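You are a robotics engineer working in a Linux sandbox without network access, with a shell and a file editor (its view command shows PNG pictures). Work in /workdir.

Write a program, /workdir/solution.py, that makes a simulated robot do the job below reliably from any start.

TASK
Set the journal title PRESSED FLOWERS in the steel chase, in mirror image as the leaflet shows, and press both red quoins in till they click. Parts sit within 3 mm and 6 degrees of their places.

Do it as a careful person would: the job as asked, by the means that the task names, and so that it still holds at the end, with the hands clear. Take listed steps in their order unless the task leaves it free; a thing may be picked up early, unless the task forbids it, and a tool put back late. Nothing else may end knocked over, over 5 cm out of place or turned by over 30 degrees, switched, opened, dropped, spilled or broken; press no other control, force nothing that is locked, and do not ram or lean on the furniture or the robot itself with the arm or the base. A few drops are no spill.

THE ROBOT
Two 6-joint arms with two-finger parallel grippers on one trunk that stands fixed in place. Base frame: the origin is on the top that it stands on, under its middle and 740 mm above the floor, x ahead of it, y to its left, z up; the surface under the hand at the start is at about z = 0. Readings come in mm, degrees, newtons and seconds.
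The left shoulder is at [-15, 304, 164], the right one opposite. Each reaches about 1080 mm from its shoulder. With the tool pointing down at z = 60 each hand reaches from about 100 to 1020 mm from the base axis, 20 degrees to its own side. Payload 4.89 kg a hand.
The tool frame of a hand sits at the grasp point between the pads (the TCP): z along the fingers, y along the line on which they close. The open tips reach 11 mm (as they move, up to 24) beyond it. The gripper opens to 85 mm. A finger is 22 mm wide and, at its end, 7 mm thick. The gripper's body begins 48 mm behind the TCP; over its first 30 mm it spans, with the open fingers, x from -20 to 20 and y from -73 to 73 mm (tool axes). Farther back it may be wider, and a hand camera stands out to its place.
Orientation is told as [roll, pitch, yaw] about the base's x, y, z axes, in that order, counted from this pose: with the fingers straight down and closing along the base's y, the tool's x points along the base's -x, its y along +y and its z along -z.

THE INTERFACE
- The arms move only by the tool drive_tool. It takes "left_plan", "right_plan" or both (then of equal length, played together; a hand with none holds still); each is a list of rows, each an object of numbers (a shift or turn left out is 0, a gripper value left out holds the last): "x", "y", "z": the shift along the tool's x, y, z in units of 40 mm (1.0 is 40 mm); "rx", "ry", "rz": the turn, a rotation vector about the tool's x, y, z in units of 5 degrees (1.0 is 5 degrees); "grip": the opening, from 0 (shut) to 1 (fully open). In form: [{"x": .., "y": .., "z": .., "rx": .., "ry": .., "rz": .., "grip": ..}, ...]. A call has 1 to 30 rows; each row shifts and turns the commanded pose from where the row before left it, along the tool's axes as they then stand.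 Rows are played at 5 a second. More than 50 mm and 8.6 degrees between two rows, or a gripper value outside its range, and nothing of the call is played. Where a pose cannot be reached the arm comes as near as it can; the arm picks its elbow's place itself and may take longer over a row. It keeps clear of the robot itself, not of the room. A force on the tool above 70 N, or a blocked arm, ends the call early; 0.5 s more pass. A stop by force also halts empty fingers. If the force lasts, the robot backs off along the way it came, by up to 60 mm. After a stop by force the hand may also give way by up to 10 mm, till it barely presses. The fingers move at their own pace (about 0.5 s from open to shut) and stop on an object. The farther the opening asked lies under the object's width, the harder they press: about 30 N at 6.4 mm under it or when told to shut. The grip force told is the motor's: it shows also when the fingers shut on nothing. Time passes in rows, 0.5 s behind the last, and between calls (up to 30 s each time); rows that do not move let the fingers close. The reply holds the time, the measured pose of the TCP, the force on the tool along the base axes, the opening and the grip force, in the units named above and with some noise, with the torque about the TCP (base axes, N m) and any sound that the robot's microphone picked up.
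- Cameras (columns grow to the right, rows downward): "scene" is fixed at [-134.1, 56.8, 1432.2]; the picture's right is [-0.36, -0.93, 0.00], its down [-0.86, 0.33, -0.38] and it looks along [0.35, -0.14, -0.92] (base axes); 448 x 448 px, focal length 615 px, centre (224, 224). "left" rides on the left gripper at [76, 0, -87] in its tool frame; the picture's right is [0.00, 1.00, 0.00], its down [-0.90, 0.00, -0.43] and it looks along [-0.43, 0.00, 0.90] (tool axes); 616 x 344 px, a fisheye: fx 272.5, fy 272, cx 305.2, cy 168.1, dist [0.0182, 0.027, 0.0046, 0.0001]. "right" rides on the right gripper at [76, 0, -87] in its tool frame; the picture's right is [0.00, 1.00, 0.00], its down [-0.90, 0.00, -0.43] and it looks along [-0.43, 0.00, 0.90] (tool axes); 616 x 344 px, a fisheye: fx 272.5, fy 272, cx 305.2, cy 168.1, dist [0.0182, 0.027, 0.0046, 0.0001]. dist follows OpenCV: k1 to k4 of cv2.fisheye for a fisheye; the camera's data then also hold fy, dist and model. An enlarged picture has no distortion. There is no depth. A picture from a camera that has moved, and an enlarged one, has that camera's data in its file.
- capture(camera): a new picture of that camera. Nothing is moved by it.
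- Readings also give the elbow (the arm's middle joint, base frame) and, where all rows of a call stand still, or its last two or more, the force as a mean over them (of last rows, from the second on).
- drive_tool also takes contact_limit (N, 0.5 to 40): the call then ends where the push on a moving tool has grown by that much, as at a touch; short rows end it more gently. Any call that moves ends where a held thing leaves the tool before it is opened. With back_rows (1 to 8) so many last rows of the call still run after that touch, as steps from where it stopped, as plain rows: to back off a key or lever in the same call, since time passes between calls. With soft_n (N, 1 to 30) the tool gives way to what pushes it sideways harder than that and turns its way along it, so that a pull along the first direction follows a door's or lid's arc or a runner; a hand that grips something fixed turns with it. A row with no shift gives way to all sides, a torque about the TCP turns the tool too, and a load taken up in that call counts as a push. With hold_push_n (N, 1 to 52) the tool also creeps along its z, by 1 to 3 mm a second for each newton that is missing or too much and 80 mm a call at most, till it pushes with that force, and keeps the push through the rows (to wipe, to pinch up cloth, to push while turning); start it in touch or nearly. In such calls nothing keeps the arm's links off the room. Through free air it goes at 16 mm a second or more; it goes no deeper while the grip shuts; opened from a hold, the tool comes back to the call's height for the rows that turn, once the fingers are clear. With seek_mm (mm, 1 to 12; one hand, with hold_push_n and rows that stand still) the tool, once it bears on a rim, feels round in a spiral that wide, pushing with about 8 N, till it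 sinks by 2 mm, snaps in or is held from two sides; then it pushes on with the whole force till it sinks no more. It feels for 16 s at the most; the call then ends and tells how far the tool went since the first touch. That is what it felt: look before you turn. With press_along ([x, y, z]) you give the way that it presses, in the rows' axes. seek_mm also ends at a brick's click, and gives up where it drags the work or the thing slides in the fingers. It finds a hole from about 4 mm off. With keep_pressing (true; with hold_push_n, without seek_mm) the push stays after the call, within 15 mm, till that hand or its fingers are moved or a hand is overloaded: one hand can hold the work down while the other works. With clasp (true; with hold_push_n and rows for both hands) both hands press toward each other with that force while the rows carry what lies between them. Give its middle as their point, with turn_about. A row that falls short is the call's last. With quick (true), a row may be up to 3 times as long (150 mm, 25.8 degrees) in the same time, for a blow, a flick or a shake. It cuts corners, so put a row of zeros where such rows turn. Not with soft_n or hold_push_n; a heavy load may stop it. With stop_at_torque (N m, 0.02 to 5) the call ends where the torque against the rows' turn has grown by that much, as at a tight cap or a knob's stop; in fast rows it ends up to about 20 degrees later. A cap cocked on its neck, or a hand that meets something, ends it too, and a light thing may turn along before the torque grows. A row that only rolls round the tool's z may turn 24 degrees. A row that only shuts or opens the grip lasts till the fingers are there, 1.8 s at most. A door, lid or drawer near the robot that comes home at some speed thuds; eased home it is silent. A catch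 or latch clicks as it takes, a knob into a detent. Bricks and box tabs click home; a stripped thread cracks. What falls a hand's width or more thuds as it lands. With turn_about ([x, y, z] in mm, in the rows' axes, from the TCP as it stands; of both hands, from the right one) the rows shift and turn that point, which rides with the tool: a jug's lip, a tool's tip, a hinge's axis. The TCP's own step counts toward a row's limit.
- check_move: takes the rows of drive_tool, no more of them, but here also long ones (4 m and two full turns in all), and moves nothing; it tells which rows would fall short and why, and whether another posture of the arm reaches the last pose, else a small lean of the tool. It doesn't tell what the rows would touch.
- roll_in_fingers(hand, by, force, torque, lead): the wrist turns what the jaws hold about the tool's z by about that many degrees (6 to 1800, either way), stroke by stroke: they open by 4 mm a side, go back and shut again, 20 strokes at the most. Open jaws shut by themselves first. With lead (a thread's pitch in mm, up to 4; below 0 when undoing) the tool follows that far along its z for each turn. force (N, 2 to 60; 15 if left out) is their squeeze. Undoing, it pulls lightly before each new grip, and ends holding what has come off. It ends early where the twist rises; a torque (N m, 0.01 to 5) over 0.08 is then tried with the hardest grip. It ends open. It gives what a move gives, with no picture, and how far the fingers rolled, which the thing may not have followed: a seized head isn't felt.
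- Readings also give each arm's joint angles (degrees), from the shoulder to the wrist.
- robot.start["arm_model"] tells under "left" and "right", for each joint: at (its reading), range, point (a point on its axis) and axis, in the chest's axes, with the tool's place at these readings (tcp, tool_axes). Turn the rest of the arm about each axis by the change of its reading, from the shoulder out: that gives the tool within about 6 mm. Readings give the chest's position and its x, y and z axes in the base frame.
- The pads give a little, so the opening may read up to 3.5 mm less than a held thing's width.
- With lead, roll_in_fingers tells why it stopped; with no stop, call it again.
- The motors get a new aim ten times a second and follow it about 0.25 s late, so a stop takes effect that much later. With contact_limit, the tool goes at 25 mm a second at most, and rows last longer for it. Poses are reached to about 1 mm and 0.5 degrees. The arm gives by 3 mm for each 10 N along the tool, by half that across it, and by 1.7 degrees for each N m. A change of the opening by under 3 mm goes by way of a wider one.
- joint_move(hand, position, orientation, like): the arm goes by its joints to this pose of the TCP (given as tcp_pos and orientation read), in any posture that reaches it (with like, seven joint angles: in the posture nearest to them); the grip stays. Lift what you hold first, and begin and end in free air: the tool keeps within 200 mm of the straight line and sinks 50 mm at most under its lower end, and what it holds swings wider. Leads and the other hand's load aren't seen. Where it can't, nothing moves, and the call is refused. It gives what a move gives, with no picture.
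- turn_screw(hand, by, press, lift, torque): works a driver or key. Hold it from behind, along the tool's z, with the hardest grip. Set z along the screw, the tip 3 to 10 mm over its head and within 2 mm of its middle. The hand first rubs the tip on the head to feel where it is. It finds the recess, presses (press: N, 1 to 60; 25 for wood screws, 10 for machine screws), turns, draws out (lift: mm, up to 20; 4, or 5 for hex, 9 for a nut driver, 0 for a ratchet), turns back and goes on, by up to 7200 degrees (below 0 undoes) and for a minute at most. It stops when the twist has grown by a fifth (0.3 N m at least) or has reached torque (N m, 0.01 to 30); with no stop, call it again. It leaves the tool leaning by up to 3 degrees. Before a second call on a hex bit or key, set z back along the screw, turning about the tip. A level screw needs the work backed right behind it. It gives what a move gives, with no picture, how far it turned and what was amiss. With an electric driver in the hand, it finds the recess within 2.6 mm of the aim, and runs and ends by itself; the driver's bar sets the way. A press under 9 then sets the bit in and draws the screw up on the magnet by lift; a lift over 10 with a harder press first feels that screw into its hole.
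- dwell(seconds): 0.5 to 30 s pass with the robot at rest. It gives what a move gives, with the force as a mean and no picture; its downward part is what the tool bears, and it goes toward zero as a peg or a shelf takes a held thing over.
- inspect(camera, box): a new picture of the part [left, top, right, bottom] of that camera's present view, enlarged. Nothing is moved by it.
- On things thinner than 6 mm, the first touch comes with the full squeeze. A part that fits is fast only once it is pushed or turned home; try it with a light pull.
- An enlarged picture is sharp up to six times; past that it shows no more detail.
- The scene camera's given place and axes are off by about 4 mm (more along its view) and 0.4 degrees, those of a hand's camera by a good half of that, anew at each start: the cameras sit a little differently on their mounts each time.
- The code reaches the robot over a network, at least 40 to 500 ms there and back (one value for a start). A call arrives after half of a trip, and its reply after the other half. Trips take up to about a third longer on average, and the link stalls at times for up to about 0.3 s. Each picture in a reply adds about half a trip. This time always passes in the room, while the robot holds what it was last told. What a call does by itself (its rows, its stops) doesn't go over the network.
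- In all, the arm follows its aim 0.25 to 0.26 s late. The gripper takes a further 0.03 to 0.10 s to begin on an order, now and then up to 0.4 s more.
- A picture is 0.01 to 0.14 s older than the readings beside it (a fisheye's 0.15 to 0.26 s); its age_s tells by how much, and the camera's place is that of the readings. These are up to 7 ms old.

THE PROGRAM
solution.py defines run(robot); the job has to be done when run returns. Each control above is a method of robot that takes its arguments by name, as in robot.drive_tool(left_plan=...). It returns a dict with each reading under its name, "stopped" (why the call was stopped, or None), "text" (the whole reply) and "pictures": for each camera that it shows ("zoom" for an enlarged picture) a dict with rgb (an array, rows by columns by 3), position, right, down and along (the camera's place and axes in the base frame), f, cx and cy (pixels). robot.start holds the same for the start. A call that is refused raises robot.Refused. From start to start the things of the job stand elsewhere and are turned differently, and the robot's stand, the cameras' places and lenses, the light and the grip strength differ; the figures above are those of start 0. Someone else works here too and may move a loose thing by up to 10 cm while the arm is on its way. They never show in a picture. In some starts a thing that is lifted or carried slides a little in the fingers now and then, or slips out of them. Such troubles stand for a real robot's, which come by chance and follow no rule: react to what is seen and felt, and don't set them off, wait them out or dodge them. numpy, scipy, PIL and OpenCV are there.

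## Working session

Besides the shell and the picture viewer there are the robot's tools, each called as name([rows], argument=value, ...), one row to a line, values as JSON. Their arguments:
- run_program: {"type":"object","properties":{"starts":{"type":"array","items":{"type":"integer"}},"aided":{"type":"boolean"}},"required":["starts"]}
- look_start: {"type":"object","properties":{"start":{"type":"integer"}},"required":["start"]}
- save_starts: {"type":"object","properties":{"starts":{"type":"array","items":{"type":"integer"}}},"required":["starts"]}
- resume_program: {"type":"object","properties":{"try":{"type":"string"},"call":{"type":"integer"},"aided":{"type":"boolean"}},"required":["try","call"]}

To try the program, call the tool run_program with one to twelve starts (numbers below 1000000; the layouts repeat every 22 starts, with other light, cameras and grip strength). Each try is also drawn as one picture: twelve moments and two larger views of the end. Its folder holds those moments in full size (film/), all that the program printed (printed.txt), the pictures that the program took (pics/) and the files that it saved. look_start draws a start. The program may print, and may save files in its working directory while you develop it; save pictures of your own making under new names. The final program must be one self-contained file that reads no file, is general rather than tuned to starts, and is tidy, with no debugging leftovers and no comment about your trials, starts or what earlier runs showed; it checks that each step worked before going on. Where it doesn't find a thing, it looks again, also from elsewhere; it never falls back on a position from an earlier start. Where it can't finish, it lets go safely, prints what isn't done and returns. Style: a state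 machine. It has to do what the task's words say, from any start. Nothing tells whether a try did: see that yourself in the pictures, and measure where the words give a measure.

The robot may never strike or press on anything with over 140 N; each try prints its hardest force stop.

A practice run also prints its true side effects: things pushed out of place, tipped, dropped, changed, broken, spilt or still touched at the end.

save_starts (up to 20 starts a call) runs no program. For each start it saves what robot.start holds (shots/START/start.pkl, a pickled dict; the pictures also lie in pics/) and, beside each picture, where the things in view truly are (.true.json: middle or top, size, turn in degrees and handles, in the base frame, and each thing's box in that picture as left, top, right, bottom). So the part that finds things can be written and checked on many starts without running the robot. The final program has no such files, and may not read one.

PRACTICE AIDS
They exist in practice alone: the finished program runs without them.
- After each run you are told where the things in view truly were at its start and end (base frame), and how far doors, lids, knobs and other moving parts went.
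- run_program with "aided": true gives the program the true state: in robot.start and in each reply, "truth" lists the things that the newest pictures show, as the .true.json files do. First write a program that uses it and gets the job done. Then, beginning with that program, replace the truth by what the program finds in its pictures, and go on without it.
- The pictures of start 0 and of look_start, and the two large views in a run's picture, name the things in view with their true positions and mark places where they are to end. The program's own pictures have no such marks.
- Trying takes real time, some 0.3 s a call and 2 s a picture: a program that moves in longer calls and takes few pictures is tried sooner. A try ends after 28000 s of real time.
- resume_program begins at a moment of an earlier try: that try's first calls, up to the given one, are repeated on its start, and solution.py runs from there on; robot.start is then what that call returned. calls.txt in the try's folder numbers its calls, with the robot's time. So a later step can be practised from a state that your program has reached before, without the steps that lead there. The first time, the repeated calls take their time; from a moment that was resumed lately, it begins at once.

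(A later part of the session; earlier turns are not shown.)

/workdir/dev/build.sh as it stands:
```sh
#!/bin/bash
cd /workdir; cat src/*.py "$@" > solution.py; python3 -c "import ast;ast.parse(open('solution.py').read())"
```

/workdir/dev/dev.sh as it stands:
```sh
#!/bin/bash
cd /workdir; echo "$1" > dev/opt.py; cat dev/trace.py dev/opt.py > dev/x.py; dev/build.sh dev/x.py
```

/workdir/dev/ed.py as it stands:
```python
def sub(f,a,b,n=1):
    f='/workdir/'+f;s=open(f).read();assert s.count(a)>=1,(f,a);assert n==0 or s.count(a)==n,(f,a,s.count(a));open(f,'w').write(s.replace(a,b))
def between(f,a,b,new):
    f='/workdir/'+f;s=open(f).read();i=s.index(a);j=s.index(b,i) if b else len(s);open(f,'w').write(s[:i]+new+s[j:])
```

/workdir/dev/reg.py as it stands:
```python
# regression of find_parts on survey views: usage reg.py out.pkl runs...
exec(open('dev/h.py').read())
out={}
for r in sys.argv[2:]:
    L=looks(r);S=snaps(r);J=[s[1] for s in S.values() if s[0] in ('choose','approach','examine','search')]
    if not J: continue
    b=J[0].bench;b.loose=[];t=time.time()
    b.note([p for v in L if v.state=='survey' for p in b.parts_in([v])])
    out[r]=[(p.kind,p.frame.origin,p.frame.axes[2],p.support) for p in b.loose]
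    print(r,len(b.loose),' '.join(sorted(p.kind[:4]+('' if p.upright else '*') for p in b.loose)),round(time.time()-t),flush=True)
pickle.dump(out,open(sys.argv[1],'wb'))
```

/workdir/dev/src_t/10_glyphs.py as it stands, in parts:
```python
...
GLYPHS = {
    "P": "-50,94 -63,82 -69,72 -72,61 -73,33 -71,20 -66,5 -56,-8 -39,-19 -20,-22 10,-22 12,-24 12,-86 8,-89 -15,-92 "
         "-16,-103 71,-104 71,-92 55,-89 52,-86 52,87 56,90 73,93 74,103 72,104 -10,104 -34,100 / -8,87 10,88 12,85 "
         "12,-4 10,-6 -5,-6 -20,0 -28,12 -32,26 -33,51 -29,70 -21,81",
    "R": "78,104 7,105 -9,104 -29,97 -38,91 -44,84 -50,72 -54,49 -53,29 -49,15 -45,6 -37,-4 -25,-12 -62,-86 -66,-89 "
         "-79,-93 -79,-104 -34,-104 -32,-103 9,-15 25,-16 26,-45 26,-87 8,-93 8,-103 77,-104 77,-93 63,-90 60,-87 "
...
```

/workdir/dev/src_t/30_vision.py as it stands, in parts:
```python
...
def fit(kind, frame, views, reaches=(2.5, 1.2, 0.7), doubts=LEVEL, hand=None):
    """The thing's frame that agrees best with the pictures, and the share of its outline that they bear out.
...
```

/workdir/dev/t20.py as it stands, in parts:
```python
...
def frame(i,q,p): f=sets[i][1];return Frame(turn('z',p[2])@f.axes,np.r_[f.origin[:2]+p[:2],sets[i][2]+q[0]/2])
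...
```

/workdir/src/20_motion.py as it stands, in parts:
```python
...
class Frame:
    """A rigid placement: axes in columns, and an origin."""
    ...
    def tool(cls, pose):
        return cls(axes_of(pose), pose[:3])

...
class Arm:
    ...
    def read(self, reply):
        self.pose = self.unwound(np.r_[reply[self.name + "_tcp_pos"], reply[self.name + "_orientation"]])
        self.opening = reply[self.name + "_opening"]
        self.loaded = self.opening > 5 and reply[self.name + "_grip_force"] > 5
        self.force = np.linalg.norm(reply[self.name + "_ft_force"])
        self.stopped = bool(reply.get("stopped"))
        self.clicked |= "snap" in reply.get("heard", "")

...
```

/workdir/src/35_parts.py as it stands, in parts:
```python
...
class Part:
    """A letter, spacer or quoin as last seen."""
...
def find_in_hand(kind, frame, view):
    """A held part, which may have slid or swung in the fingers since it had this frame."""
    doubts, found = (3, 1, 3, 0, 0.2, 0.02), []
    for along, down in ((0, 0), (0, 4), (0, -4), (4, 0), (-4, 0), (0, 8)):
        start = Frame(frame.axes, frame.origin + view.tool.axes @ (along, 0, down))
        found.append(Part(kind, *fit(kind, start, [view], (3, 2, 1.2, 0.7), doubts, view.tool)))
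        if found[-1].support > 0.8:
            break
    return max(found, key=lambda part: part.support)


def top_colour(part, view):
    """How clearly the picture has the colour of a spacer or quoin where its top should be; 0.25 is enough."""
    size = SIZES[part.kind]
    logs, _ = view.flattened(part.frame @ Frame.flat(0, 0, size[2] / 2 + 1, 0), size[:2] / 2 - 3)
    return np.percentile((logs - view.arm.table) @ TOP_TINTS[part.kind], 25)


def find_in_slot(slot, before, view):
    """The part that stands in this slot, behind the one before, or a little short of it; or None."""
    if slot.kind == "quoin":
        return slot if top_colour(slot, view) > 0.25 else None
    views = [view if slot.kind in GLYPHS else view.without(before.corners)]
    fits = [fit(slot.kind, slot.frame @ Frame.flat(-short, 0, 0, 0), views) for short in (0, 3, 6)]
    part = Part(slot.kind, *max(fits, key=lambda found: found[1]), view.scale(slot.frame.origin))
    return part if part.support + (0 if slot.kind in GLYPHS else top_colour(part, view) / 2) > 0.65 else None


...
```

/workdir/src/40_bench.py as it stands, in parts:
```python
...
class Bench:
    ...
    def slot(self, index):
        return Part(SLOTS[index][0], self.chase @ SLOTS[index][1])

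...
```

```bash
cd /workdir; ls -la dev/d1.pkl dev/d2.pkl; python3 dev/mg.py .75 .12 dev/d1.pkl dev/d2.pkl | head -120
```

```text
-rw-r--r-- 1 agent agent 1754805 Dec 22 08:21 dev/d1.pkl
-rw-r--r-- 1 agent agent 1413742 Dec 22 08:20 dev/d2.pkl
024_0 249 NONE thin b z17.5 [-0.9 0.1 0.5] 0.66
024_0 274 NONE block z18.0 [0 1 0.] 0.53
024_0 282 NONE quoin z20.5 [ 0.7 0.6 -0.4] 0.35
024_0 434 NONE block z13.1 [-1 0 0.] 0.28
024_0 454 block z11.5 [0 0 1.] 0.72 | wide b z12.0 [-1 0 0.] 0.70
024_0 636 quoin z18.0 [-0.8 0.6 -0 ] 0.50 | quoin z12.1 [ 0.8 -0.7 -0 ] 0.54
024_0 739 quoin z16.7 [ 0.8 -0.6 -0 ] 0.55 | quoin z11.9 [0.8 0.1 0.6] 0.38
024_0 756 NONE wide b z31.7 [ 0.5 -0.5 -0.7] 0.12
024_0 1192 quoin z19.2 [-0.8 -0.6 0 ] 0.51 | quoin z14.4 [-0.8 -0.6 -0.1] 0.48
024_0 1343 quoin z23.5 [ 0 0 -1.] 0.71 | quoin z16.0 [ 0 -1 0.] 0.49
024_0 1367 NONE wide b z26.4 [ 0.5 -0.3 0.8] 0.14
024_0 1400 NONE quoin z16.0 [ 0 -1 0.] 0.39
024_0 1436 quoin z23.5 [ 0 0 -1.] 0.73 | quoin z25.0 [ 0 -1 0.] 0.48
024_0 1489 quoin z23.5 [ 0 0 -1.] 0.69 | quoin z16.0 [ 0 -1 0.] 0.45
024_0 1505 NONE thin b z11.7 [ 0.8 -0.6 -0 ] 0.34
024_0 1530 NONE wide b z29.1 [ 0.5 0.2 -0.8] 0.44
024_12 200 block z19.8 [-0.9 -0.2 0.4] 0.60 | wide b z16.0 [ 0.4 -0.8 -0.4] 0.54
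024_12 246 thin b z12.0 [0 1 0.] 0.72 | block z18.0 [0 1 0.] 0.53
024_12 370 NONE quoin z14.9 [ 0.8 -0.6 -0 ] 0.42
024_12 378 NONE thin b z12.0 [0 1 0.] 0.73
024_12 397 NONE thin b z12.0 [0 1 0.] 0.72
024_12 453 NONE wide b z23.6 [-0.4 -0.8 0.5] 0.18
024_12 479 NONE block z18.0 [0 1 0.] 0.44
024_12 487 NONE thin b z18.0 [0 1 0.] 0.69
024_12 585 thin b z15.5 [0 0 1.] 0.72 | wide b z16.0 [-1 0 0.] 0.34
024_12 655 thin b z11.5 [0 0 1.] 0.69 | thin b z17.5 [0 0 1.] 0.57
024_12 704 NONE block z24.1 [ 0.8 0.6 -0.1] 0.43
024_12 729 thin b z11.5 [0 0 1.] 0.71 | thin b z17.5 [0 0 1.] 0.45
024_12 747 thin b z11.5 [0 0 1.] 0.70 | thin b z18.0 [0 1 0.] 0.48
024_12 979 narrow z10.0 [0 0 1.] 0.73 | narrow z16.0 [0 0 1.] 0.48
024_12 1159 quoin z17.5 [ 0 -0.4 0.9] 0.62 | quoin z20.1 [-0.1 1  0.2] 0.51
024_12 1204 quoin z10.5 [0 0 1.] 0.77 | quoin z16.5 [0 0 1.] 0.68
024_12 1334 quoin z12.9 [1 0 0.] 0.73 | quoin z6.9 [1 0 0.] 0.68
024_12 1632 quoin z12.9 [1 0 0.] 0.76 | quoin z6.9 [1 0 0.] 0.65
024_13 190 NONE quoin z15.8 [-0.8 0.6 0 ] 0.45
024_13 199 NONE quoin z18.0 [ 0 -1 0.] 0.20
024_13 223 quoin z14.3 [-0.8 0.6 0.1] 0.53 | quoin z11.0 [0.8 0.6 0.2] 0.56
024_13 354 NONE quoin z17.5 [0.8 0.6 0.1] 0.30
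024_13 394 NONE quoin z21.1 [-0.8 0.6 0.2] 0.40
024_13 428 NONE quoin z16.5 [0 0 1.] 0.57
024_13 436 quoin z21.2 [ 0.8 -0  0.6] 0.60 | quoin z19.6 [ 0.8 0.6 -0 ] 0.54
024_13 577 NONE block z17.5 [0 0 1.] 0.89
024_13 597 NONE thin b z7.9 [-1 0 0.] 0.29
024_13 637 NONE thin b z19.8 [-0.8 -0.5 0.1] 0.64
024_13 645 NONE wide b z15.7 [-0.7 0.4 0.6] 0.47
024_13 1005 NONE block z21.7 [-0.8 -0  0.6] 0.42
024_13 1120 NONE quoin z16.5 [0 0 1.] 0.47
024_13 1128 quoin z15.2 [-0.8 0.6 0.1] 0.60 | quoin z19.3 [-0.8 0.6 0.1] 0.48
024_13 1160 NONE wide b z20.5 [-0.8 -0 -0.5] 0.96
024_13 1176 NONE quoin z11.9 [-0.8 0.6 -0.2] 0.44
024_13 1280 NONE quoin z31.3 [ 0.2 0.5 -0.8] 0.58
024_13 1306 quoin z14.6 [-0.8 0.6 0.1] 0.62 | quoin z11.6 [-0.8 -0.6 0.1] 0.62
024_13 1463 quoin z14.8 [ 0.8 -0.6 0.1] 0.54 | quoin z10.3 [0.8 0.6 0.1] 0.62
024_13 1489 NONE quoin z16.5 [0 0 1.] 0.50
024_16 277 quoin z16.0 [ 0.8 -0.6 0.1] 0.61 | quoin z15.4 [ 0.7 -0.6 -0.3] 0.68
024_16 317 NONE block z18.5 [-0.9 -0.3 -0.3] 0.21
024_16 350 NONE thin b z11.6 [-0.8 -0.5 0.3] 0.33
024_16 380 quoin z15.3 [ 0.7 -0.7 0.1] 0.61 | quoin z16.9 [ 0.7 -0.6 -0.2] 0.59
024_16 404 quoin z16.6 [-0.1 0.9 0.4] 0.63 | quoin z16.0 [ 0  0.9 -0.4] 0.67
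024_16 932 NONE wide b z18.0 [0 1 0.] 0.22
024_16 970 quoin z16.3 [ 0.7 -0.7 0.1] 0.61 | quoin z11.6 [-0.8 -0 -0.6] 0.55
024_18 303 NONE quoin z22.8 [ 0 -0.6 -0.8] 0.42
024_18 311 NONE block z17.5 [0 0 1.] 0.39
024_18 396 wide s z16.0 [0 0 1.] 0.72 | wide s z9.0 [-1 0 0.] 0.62
024_18 568 quoin z15.0 [-0.8 0.5 -0.2] 0.65 | quoin z12.9 [ 0.8 -0.6 0.1] 0.63
024_18 592 NONE quoin z19.2 [-0.8 0.6 -0.3] 0.45
024_18 625 NONE quoin z23.2 [-0.8 0.6 -0.1] 0.59
024_18 658 NONE thin b z11.9 [-1 0 0.] 0.31
024_18 841 NONE quoin z12.5 [-0.8 0.6 -0 ] 0.64
024_18 929 thin b z11.5 [0 0 1.] 0.75 | thin b z18.0 [0 1 0.] 0.78
024_18 966 NONE wide b z22.9 [ 0.2 -0.8 -0.5] 0.37
024_18 1125 quoin z18.5 [-0.8 -0.6 0 ] 0.53 | quoin z13.6 [ 0.7 0.6 -0.3] 0.42
024_18 1253 NONE quoin z14.0 [ 0.8 -0.6 0.1] 0.42
024_18 1303 quoin z10.5 [0 0 1.] 0.73 | quoin z12.0 [ 0 -1 0.] 0.65
024_19 92 NONE block z13.1 [-1 0 0.] 0.21
024_19 100 NONE thin b z11.5 [0 0 1.] 0.77
024_19 138 block z9.1 [-1 0 0.] 0.81 | thin b z13.9 [-1 0 0.] 0.72
025_62 552 quoin z10.5 [0 0 1.] 0.73 | quoin z16.5 [0 0 1.] 0.64
025_62 601 NONE wide b z20.6 [ 0.5 -0.3 0.8] 0.52
025_62 623 quoin z10.5 [0 0 1.] 0.74 | quoin z12.0 [ 0 -1 0.] 0.55
025_62 634 quoin z10.5 [0 0 1.] 0.73 | quoin z12.9 [1 0 0.] 0.46
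025_62 675 NONE thin b z18.0 [0 1 0.] 0.12
025_62 828 NONE quoin z14.6 [ 0.7 -0.6 -0.4] 0.44
025_62 942 NONE quoin z15.5 [ 0.7 -0.6 -0.4] 0.45
024_20 115 NONE thin b z32.2 [-0.2 -1  0.2] 0.56
024_20 123 NONE thin b z11.5 [0 0 1.] 0.90
024_20 146 block z11.5 [0 0 1.] 0.65 | thin b z18.0 [0 1 0.] 0.52
024_20 249 block z12.0 [0 1 0.] 0.74 | wide b z12.0 [-1 0 0.] 0.53
024_20 289 block z11.5 [0 0 1.] 0.67 | block z18.0 [0 1 0.] 0.57
024_20 348 block z12.0 [0 1 0.] 0.71 | wide b z12.0 [-1 0 0.] 0.53
024_20 565 block z11.5 [0 0 1.] 0.63 | block z18.0 [0 1 0.] 0.55
024_20 583 block z11.5 [0 0 1.] 0.64 | thin b z15.8 [ 0.1 0.7 -0.7] 0.55
024_20 623 block z11.5 [0 0 1.] 0.70 | thin b z17.5 [0 0 1.] 0.64
024_21 142 NONE quoin z25.0 [0 1 0.] 0.16
024_21 163 thin b z12.0 [0 1 0.] 0.81 | thin b z17.5 [0 0 1.] 0.69
024_21 571 NONE block z11.5 [0 0 1.] 0.61
024_21 731 thin b z7.9 [-1 0 0.] 0.84 | thin b z13.9 [-1 0 0.] 0.73
024_21 742 NONE wide b z12.0 [0 1 0.] 0.29
024_21 861 NONE thin b z15.5 [0 0 1.] 0.22
024_21 869 quoin z15.2 [-0.8 0.6 0.1] 0.56 | quoin z7.7 [ 0.9 0.1 -0.4] 0.55
024_21 886 NONE block z15.8 [ 0.8 0.3 -0.5] 0.51
024_21 919 quoin z18.6 [ 0.8 0.6 -0 ] 0.60 | quoin z15.0 [0.8 0.6 0.1] 0.37
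024_21 988 quoin z15.0 [-0.8 0.6 0.1] 0.59 | quoin z15.4 [ 0.8 -0.5 -0.4] 0.66
024_21 1005 NONE wide b z24.8 [-0.6 -0.2 -0.8] 0.61
024_21 1021 NONE quoin z22.7 [0.8 0.6 0.1] 0.46
024_21 1177 NONE wide b z14.4 [-0.9 0.1 0.5] 0.11
024_21 1220 NONE wide b z14.2 [-0.4 -0.5 -0.7] 0.38
024_3 233 NONE wide b z14.1 [-0.7 0.5 -0.6] 0.47
024_3 257 NONE quoin z9.1 [-0.8 0.6 0.1] 0.45
024_3 277 thin b z7.9 [-1 0 0.] 0.69 | thin b z13.9 [-1 0 0.] 0.58
024_3 458 thin b z7.9 [-1 0 0.] 0.74 | thin b z13.9 [-1 0 0.] 0.57
024_3 474 NONE block z14.5 [-0.6 0 -0.8] 0.35
024_3 530 NONE block z12.0 [0 1 0.] 0.68
024_3 616 NONE block z12.0 [0 1 0.] 0.81
024_3 746 NONE quoin z18.5 [ 0.8 -0.6 -0 ] 0.64
024_3 763 NONE quoin z19.3 [0.8 0.6 0.2] 0.41
024_3 779 NONE wide b z27.4 [0.4 0.4 0.8] 0.63
024_3 787 NONE block z25.0 [0 1 0.] 0.42
024_3 874 NONE thin b z7.9 [-1 0 0.] 0.49
024_3 937 NONE quoin z21.1 [ 0.8 -0.6 0.2] 0.40Exception ignored on flushing sys.stdout:
BrokenPipeError: [Errno 32] Broken pipe
```

```bash
cd /workdir; time timeout 550 python3 dev/t22.py runs/025_* $(ls -d runs/023_* | grep -v start16)
```

```text
held 025_start44 581 quoin 0.94 [-0.4 -0.3  0.4] [ 0.   3.  -0.2]
held 025_start47 514 quoin 0.92 [-0.1 -0.6 -0.5] [-0.   4.2  0. ]
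held 025_start47 541 quoin 0.91 [ 0.2  0.1 -0.6] [-0.   3.2 -0.3]
held 025_start50 513 quoin 0.90 [ 0.6  0.3 -0.5] [-0.   3.5  0.3]
held 025_start50 571 quoin 0.91 [ 0.3 -0.5 -0.9] [-0.   3.7 -0.1]
held 025_start51 531 quoin 0.81 [ 2.2  0.3 -3.3] [ 0.  -1.5 -0.6]
held 025_start51 560 quoin 0.92 [ 0.9 -0.3 -1. ] [-0.   3.9 -0.3]
held 025_start52 668 narrow spacer 0.82 [ 2.1 -0.1 -3.9] [ 0.  -2.8 -0.9]
held 025_start52 727 quoin 0.92 [ 1.1 -0.2 -0.7] [-0.   3.2  0.1]
held 025_start56 278 wide spacer 0.90 [-1.5 -0.3  3.3] [-0.   6.  -0.3]
held 025_start56 320 wide spacer 0.91 [-2.3  0.1  2.5] [-0.   6.  -0.4]
held 025_start56 721 quoin 0.72 [-1.  -0.8  0.1] [-0.  -0.6 -0.8]
held 025_start56 731 quoin 0.75 [ 0.5 -0.1  0.2] [-0.  -4.6  0. ]
held 025_start56 739 quoin 0.74 [-0.2  0.1  1. ] [-0.  -4.3 -0.3]
held 025_start56 749 quoin 0.75 [ 0.4 -0.1  0.5] [-0.  -4.5 -0.3]
held 025_start56 758 quoin 0.74 [0.2 0.1 0.3] [-0.  -4.5 -0.4]
held 025_start56 766 quoin 0.74 [ 0.2 -0.2  0.5] [-0.  -4.3 -0.3]
held 025_start56 776 quoin 0.75 [0.2 0.1 1.1] [-0.  -4.5 -0.2]
held 025_start56 790 quoin 0.78 [ 0.1 -0.1  0.1] [ 0.  -5.9  0.5]
held 025_start56 797 quoin 0.78 [0.4 0.1 0.8] [ 0.  -4.4  0. ]
held 025_start60 256 wide spacer 0.73 [ 0.7 -0.3 -1.6] [ 0.  -0.3 -0.4]
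held 025_start60 477 narrow spacer 0.77 [ 2.3  0.1 -3. ] [-0.  -2.6  0.5]
held 025_start64 413 narrow spacer 0.86 [ 1.  -0.2 -2.5] [-0.   1.7  0.1]
held 025_start64 507 quoin 0.95 [0.2 0.4 0.8] [-0.   3.6  0.1]
held 023_start11 573 quoin 0.93 [ 0.8  0.1 -0.4] [-0.   3.3 -0.1]
held 023_start15 620 quoin 0.89 [-0.4 -0.1  4. ] [0.  1.3 0.1]
held 023_start15 649 quoin 0.85 [-0.7  0.5  5.2] [-0.   1.4  0.2]
held 023_start2 584 quoin 0.83 [-2.3  0.1  0.5] [0.  1.4 0.4]
held 023_start4 516 narrow spacer 0.80 [ 2.3  0.6 -2.3] [ 0.  -2.8 -1.8]
held 023_start4 631 quoin 0.93 [ 0.5  0.  -0.6] [-0.   3.3 -0.2]
held 023_start5 485 quoin 0.91 [ 0.4  0.  -0.1] [ 0.   3.9 -0.6]
quoin [[0.72, 0.75, 0.89, 0.95, 0.98], [-2.28, -1.07, 0.03, 0.89, 2.17], [-1.43, -0.84, -0.0, 0.54, 1.01], [-3.33, -0.98, 0.19, 1.16, 5.23], [-5.85, -4.38, 1.45, 3.43, 4.24]]
narrow spacer [[0.77, 0.83, 0.88, 0.95, 0.97], [-1.3, -0.94, -0.1, 1.31, 2.34], [-0.89, -0.55, 0.06, 0.65, 1.4], [-3.9, -2.33, -0.15, 0.66, 0.86], [-2.81, -0.29, 1.49, 2.07, 2.76]]
wide spacer [[0.73, 0.8, 0.87, 0.93, 0.95], [-2.31, -0.9, 0.19, 0.7, 1.95], [-0.8, -0.69, -0.2, 0.76, 0.93], [-1.62, -0.9, -0.33, 0.99, 3.27], [-0.31, -0.04, 1.53, 2.32, 5.99]]
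6 [[0.3, 0.36, 0.41, 0.59, 0.65], [-2.64, -2.39, -1.64, -0.29, -0.21], [-7.38, -7.17, -1.65, -0.88, 1.43], [-0.97, -0.75, 0.09, 0.76, 1.25]]
7 [[0.63, 0.7, 0.91, 0.98, 0.99], [0.52, 0.54, 0.79, 0.91, 0.98], [-2.34, -1.26, -0.8, -0.07, 0.09], [-0.73, -0.51, -0.17, 0.48, 0.83]]
14 [[0.2, 0.22, 0.42, 0.61, 0.68], [-0.62, -0.58, -0.49, -0.03, 0.25], [-8.89, -8.0, -3.37, -1.91, 1.97], [-1.47, -0.9, -0.1, 0.7, 1.69]]
15 [[0.86, 0.89, 0.94, 0.97, 0.99], [0.38, 0.5, 0.64, 0.71, 0.82], [-6.32, -1.55, -0.45, 0.24, 0.56], [-2.91, -0.73, -0.44, 0.12, 0.49]]
[('tart44', 0.92, []), ('tart47', 0.93, []), ('tart50', 0.89, []), ('tart51', 0.92, []), ('tart52', 0.94, []), ('tart57', 0.88, []), ('tart60', 0.9, []), ('tart63', 0.9, []), ('tart64', 0.9, []), ('tart65', 0.89, []), ('tart1', 0.84, []), ('tart11', 0.91, []), ('tart14', 0.79, []), ('tart15', 0.83, []), ('tart2', 0.66, []), ('tart4', 0.88, []), ('tart5', 0.92, []), ('tart9', 0.83, [])]
real	0m42.670s
user	0m40.688s
sys	0m1.249s
```

```bash
cd /workdir; cat dev/ed.py; python3 - <<'E'
exec(open('dev/ed.py').read())
sub('src/35_parts.py','''    doubts, found = (3, 1, 3, 0, 0.2, 0.02), []
    for along, down in ((0, 0), (0, 4), (0, -4), (4, 0), (-4, 0), (0, 8)):
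        start = Frame(frame.axes, frame.origin + view.tool.axes @ (along, 0, down))
        found.append(Part(kind, *fit(kind, start, [view], (3, 2, 1.2, 0.7), doubts, view.tool)))
        if found[-1].support > 0.8:
            break
    return max(found, key=lambda part: part.support)
''','''    swings, found = (0.2,) if kind in GLYPHS else (0, 0.2), []      # a plain part shows a small swing poorly
    for (along, down), swing in itertools.product(((0, 0), (0, 4), (0, -4), (4, 0), (-4, 0), (0, 8)), swings):
        start = Frame(frame.axes, frame.origin + view.tool.axes @ (along, 0, down))
        found.append(Part(kind, *fit(kind, start, [view], (3, 2, 1.2, 0.7), (3, 1, 3, 0, swing, 0.02), view.tool)))
        if found[-1].support > 0.8:
            break
    return max(found, key=lambda part: part.support)
''')
sub('src/35_parts.py','''    return part if part.support + (0 if slot.kind in GLYPHS else top_colour(part, view) / 2) > 0.65 else None''',
'''    return part if part.support > (0.65 if slot.kind in GLYPHS else 0.82 - top_colour(part, view) / 2) else None''')
E
time timeout 550 python3 dev/t22.py runs/025_* $(ls -d runs/023_* | grep -v start16)
```

```text
def sub(f,a,b,n=1):
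    f='/workdir/'+f;s=open(f).read();assert s.count(a)>=1,(f,a);assert n==0 or s.count(a)==n,(f,a,s.count(a));open(f,'w').write(s.replace(a,b))
def between(f,a,b,new):
    f='/workdir/'+f;s=open(f).read();i=s.index(a);j=s.index(b,i) if b else len(s);open(f,'w').write(s[:i]+new+s[j:])
held 025_start44 581 quoin 0.94 [-0.4 -0.3  0.4] [ 0.   3.  -0.2]
held 025_start47 514 quoin 0.92 [-0.1 -0.6 -0.5] [-0.   4.2  0. ]
held 025_start47 541 quoin 0.91 [ 0.2  0.1 -0.6] [-0.   3.2 -0.3]
held 025_start50 513 quoin 0.90 [ 0.6  0.3 -0.5] [-0.   3.5  0.3]
held 025_start50 571 quoin 0.91 [ 0.3 -0.5 -0.9] [-0.   3.7 -0.1]
held 025_start51 531 quoin 0.81 [ 2.4  0.3 -3.2] [-0.   0.  -0.6]
held 025_start51 560 quoin 0.92 [ 0.9 -0.3 -1. ] [-0.   3.9 -0.3]
held 025_start52 668 narrow spacer 0.82 [ 2.1 -0.1 -3.9] [ 0.  -2.8 -0.9]
held 025_start52 727 quoin 0.92 [ 1.1 -0.2 -0.7] [-0.   3.2  0.1]
held 025_start56 278 wide spacer 0.90 [-1.5 -0.3  3.3] [-0.   6.  -0.3]
held 025_start56 320 wide spacer 0.91 [-2.3  0.1  2.5] [-0.   6.  -0.4]
held 025_start56 721 quoin 0.73 [-0.6 -0.8 -0.8] [ 0.   0.  -0.4]
held 025_start56 797 quoin 0.78 [0.4 0.1 0.8] [ 0.  -4.4  0. ]
held 025_start60 256 wide spacer 0.74 [ 0.7 -0.3 -1.6] [ 0.  -0.  -0.4]
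held 025_start60 477 narrow spacer 0.77 [ 2.3  0.1 -3. ] [-0.  -2.6  0.5]
held 025_start64 413 narrow spacer 0.83 [ 1.3 -0.2 -3.1] [0.  0.  0.1]
held 025_start64 507 quoin 0.95 [0.2 0.4 0.8] [-0.   3.6  0.1]
held 023_start11 573 quoin 0.93 [ 0.8  0.1 -0.4] [-0.   3.3 -0.1]
held 023_start15 620 quoin 0.84 [ 0.  -0.2  3.3] [-0.   0.   0.3]
held 023_start15 649 quoin 0.85 [-0.7  0.5  5.2] [-0.   1.4  0.2]
held 023_start2 584 quoin 0.83 [-2.3  0.1  0.5] [0.  1.4 0.4]
held 023_start4 516 narrow spacer 0.80 [ 2.3  0.6 -2.3] [ 0.  -2.8 -1.8]
held 023_start4 631 quoin 0.93 [ 0.5  0.  -0.6] [-0.   3.3 -0.2]
held 023_start5 485 quoin 0.91 [ 0.4  0.  -0.1] [ 0.   3.9 -0.6]
quoin [[0.73, 0.78, 0.88, 0.93, 0.96], [-2.28, -0.93, 0.11, 0.91, 2.39], [-1.43, -0.83, -0.01, 0.54, 1.01], [-3.18, -0.99, -0.19, 0.78, 5.23], [-4.42, -0.0, 0.0, 3.43, 4.24]]
narrow spacer [[0.77, 0.81, 0.84, 0.9, 0.96], [-1.19, -0.6, 0.42, 1.57, 2.34], [-0.89, -0.55, 0.06, 0.63, 1.39], [-3.9, -2.37, -0.92, 0.25, 0.8], [-2.81, -0.26, -0.0, 0.0, 2.46]]
wide spacer [[0.74, 0.8, 0.84, 0.91, 0.93], [-2.31, -0.67, 0.34, 0.85, 1.96], [-0.8, -0.69, -0.2, 0.76, 0.92], [-1.59, -1.3, -0.4, 0.84, 3.27], [-0.0, -0.0, 0.0, 2.3, 5.99]]
6 [[0.3, 0.36, 0.41, 0.59, 0.65], [-2.64, -2.39, -1.64, -0.29, -0.21], [-7.38, -7.17, -1.65, -0.88, 1.43], [-0.97, -0.75, 0.09, 0.76, 1.25]]
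7 [[0.63, 0.7, 0.91, 0.98, 0.99], [0.52, 0.54, 0.79, 0.91, 0.98], [-2.34, -1.26, -0.8, -0.07, 0.09], [-0.73, -0.51, -0.17, 0.48, 0.83]]
14 [[0.2, 0.22, 0.42, 0.61, 0.68], [-0.62, -0.58, -0.49, -0.03, 0.25], [-8.89, -8.0, -3.37, -1.91, 1.97], [-1.47, -0.9, -0.1, 0.7, 1.69]]
15 [[0.86, 0.89, 0.94, 0.97, 0.99], [0.38, 0.5, 0.64, 0.71, 0.82], [-6.32, -1.55, -0.45, 0.24, 0.56], [-2.91, -0.73, -0.44, 0.12, 0.49]]
[('tart44', 0.92, []), ('tart47', 0.93, []), ('tart50', 0.89, []), ('tart51', 0.92, []), ('tart52', 0.94, []), ('tart57', 0.88, []), ('tart60', 0.9, []), ('tart63', 0.9, []), ('tart64', 0.9, []), ('tart65', 0.89, []), ('tart1', 0.84, []), ('tart11', 0.91, []), ('tart14', 0.79, []), ('tart15', 0.83, []), ('tart2', 0.66, []), ('tart4', 0.88, []), ('tart5', 0.92, []), ('tart9', 0.83, [])]
real	0m51.974s
user	0m50.842s
sys	0m1.209s
```

```bash
cd /workdir; python3 - <<'E'
exec(open('dev/ed.py').read())
between('src/35_parts.py','    swings, found = (0.2,)','def top_colour','''    best = Part(kind, frame, 0)
    for swing in (0.2,) if kind in GLYPHS else (0, 0.2):        # a plain part shows a small swing poorly
        for along, down in ((0, 0), (0, 4), (0, -4), (4, 0), (-4, 0), (0, 8)):
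            start = Frame(frame.axes, frame.origin + view.tool.axes @ (along, 0, down))
            found = Part(kind, *fit(kind, start, [view], (3, 2, 1.2, 0.7), (3, 1, 3, 0, swing, 0.02), view.tool))
            best = max(best, found, key=lambda part: part.support)
            if best.support > 0.8:
                break
        if best.support > 0.68:
            break
    return best


''')
E
time timeout 550 python3 dev/t22.py runs/025_* $(ls -d runs/023_* | grep -v start16) | head -32
(timeout 1500 python3 dev/reg.py dev/r1.pkl runs/025_* > dev/r1.log 2>&1 &) ; (timeout 1500 python3 dev/reg.py dev/r2.pkl $(ls -d runs/023_* | grep -v start16) runs/024_* > dev/r2.log 2>&1 &) ; sleep 240; cat dev/r1.log dev/r2.log
```

```text
held 025_start44 581 quoin 0.74 [-0.4 -0.4  0. ] [ 0.  -0.   0.4]
held 025_start47 514 quoin 0.68 [ 0.6 -0.5 -1.7] [-0.  -0.  -0.6]
held 025_start47 541 quoin 0.72 [ 0.7  0.2 -1.5] [-0.  -0.  -1.1]
held 025_start50 513 quoin 0.73 [ 1.   0.3 -1.3] [ 0.   0.  -0.1]
held 025_start50 571 quoin 0.75 [ 0.7 -0.4 -1.7] [-0.  -0.  -0.7]
held 025_start51 531 quoin 0.81 [ 2.4  0.3 -3.2] [-0.   0.  -0.6]
held 025_start51 560 quoin 0.75 [ 1.2 -0.3 -1.8] [-0.   0.  -0.9]
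held 025_start52 668 narrow spacer 0.79 [ 1.4 -0.  -3. ] [ 0.   0.  -1.1]
held 025_start56 278 wide spacer 0.70 [-0.4 -0.3  1.7] [-0.   0.   0.1]
held 025_start56 320 wide spacer 0.69 [-1.1  0.2  1. ] [ 0.  -0.  -0.4]
held 025_start56 721 quoin 0.73 [-0.6 -0.8 -0.8] [ 0.   0.  -0.4]
held 025_start57 545 quoin 0.75 [ 0.3 -0.1 -0.4] [ 0.   0.  -0.5]
held 025_start57 571 quoin 0.71 [ 0.6 -0.9 -0.1] [ 0.  -0.   0.2]
held 025_start60 256 wide spacer 0.74 [ 0.7 -0.3 -1.6] [ 0.  -0.  -0.4]
held 025_start60 477 narrow spacer 0.74 [ 1.8  0.1 -2.2] [ 0.  -0.   0.5]
held 025_start60 531 quoin 0.75 [ 0.4 -0.4 -1.8] [-0.  -0.  -1.1]
held 025_start64 413 narrow spacer 0.83 [ 1.3 -0.2 -3.1] [0.  0.  0.1]
held 025_start64 507 quoin 0.75 [ 0.4  0.4 -0. ] [0.  0.  0.1]
held 023_start11 573 quoin 0.74 [ 1.1  0.1 -1.1] [-0.   0.  -0.2]
held 023_start11 602 quoin 0.73 [-0.5  0.6 -1.2] [ 0.   0.  -0.5]
held 023_start15 620 quoin 0.84 [ 0.  -0.2  3.3] [-0.   0.   0.3]
held 023_start15 649 quoin 0.79 [-0.2  0.5  4.2] [0.  0.  0.1]
held 023_start2 559 quoin 0.74 [-0.6 -0.1 -0.1] [-0.   0.   0.1]
held 023_start5 485 quoin 0.71 [ 0.9  0.1 -1.2] [-0.   0.  -1.4]
quoin [[0.68, 0.73, 0.78, 0.91, 0.96], [-1.82, -0.78, 0.28, 1.0, 2.39], [-1.48, -0.83, -0.01, 0.55, 1.01], [-3.18, -1.69, -0.57, 0.72, 4.24], [-0.0, -0.0, 0.0, 0.0, 0.0]]
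narrow spacer [[0.74, 0.79, 0.83, 0.9, 0.96], [-1.19, -0.59, 0.42, 1.48, 1.81], [-0.89, -0.55, 0.07, 0.63, 1.39], [-3.05, -1.85, -0.92, 0.1, 0.36], [-0.0, -0.0, -0.0, 0.0, 0.0]]
wide spacer [[0.69, 0.76, 0.81, 0.87, 0.92], [-1.3, -0.52, 0.44, 1.18, 1.96], [-0.79, -0.69, -0.2, 0.74, 0.92], [-1.59, -1.46, -0.61, 0.67, 1.74], [-0.0, -0.0, -0.0, 0.0, 0.0]]
6 [[0.3, 0.36, 0.41, 0.59, 0.65], [-2.64, -2.39, -1.64, -0.29, -0.21], [-7.38, -7.17, -1.65, -0.88, 1.43], [-0.97, -0.75, 0.09, 0.76, 1.25]]
7 [[0.63, 0.7, 0.91, 0.98, 0.99], [0.52, 0.54, 0.79, 0.91, 0.98], [-2.34, -1.26, -0.8, -0.07, 0.09], [-0.73, -0.51, -0.17, 0.48, 0.83]]
14 [[0.2, 0.22, 0.42, 0.61, 0.68], [-0.62, -0.58, -0.49, -0.03, 0.25], [-8.89, -8.0, -3.37, -1.91, 1.97], [-1.47, -0.9, -0.1, 0.7, 1.69]]
15 [[0.86, 0.89, 0.94, 0.97, 0.99], [0.38, 0.5, 0.64, 0.71, 0.82], [-6.32, -1.55, -0.45, 0.24, 0.56], [-2.91, -0.73, -0.44, 0.12, 0.49]]
[('tart44', 0.92, []), ('tart47', 0.93, []), ('tart50', 0.89, []), ('tart51', 0.92, []), ('tart52', 0.94, []), ('tart57', 0.88, []), ('tart60', 0.9, []), ('tart63', 0.9, []), ('tart64', 0.9, []), ('tart65', 0.89, []), ('tart1', 0.84, []), ('tart11', 0.91, []), ('tart14', 0.79, []), ('tart15', 0.83, []), ('tart2', 0.66, []), ('tart4', 0.88, []), ('tart5', 0.92, []), ('tart9', 0.83, [])]
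runs/025_start44 20 B D E E E F L O P R R S S S T W narr quoi quoi wide 49
runs/025_start47 20 B D E E E F L O P R R S S S T W narr quoi quoi wide 43
runs/025_start50 21 B D E E E F L O P R R S S S T W narr quoi quoi quoi* wide 40
runs/025_start51 20 B D E E E F L O P R R S S S T W narr quoi quoi wide 47
runs/025_start52 20 B D E E E F L O P R R S S T W narr quoi quoi thin* wide 49
runs/023_start1 19 B D E E E F L O P R S S S T W narr quoi quoi wide 43
runs/023_start10 20 B D E E E F L O P R R S S S T W narr quoi quoi wide 49
runs/023_start11 20 B D E E E F L O P R R S S S T W narr quoi quoi wide 44
runs/023_start14 20 B D E E E F L O P R R S S S T W narr quoi quoi wide 47
runs/023_start15 20 B D E E E F L O P R R S S S T W narr quoi quoi wide 47
real	0m47.056s
user	0m45.945s
sys	0m1.188s
```

```bash
cd /workdir; dev/dev.sh "LIMIT=2700"; rm -rf dev/src_026; cp -r src dev/src_026
```

```text
(no output)
```

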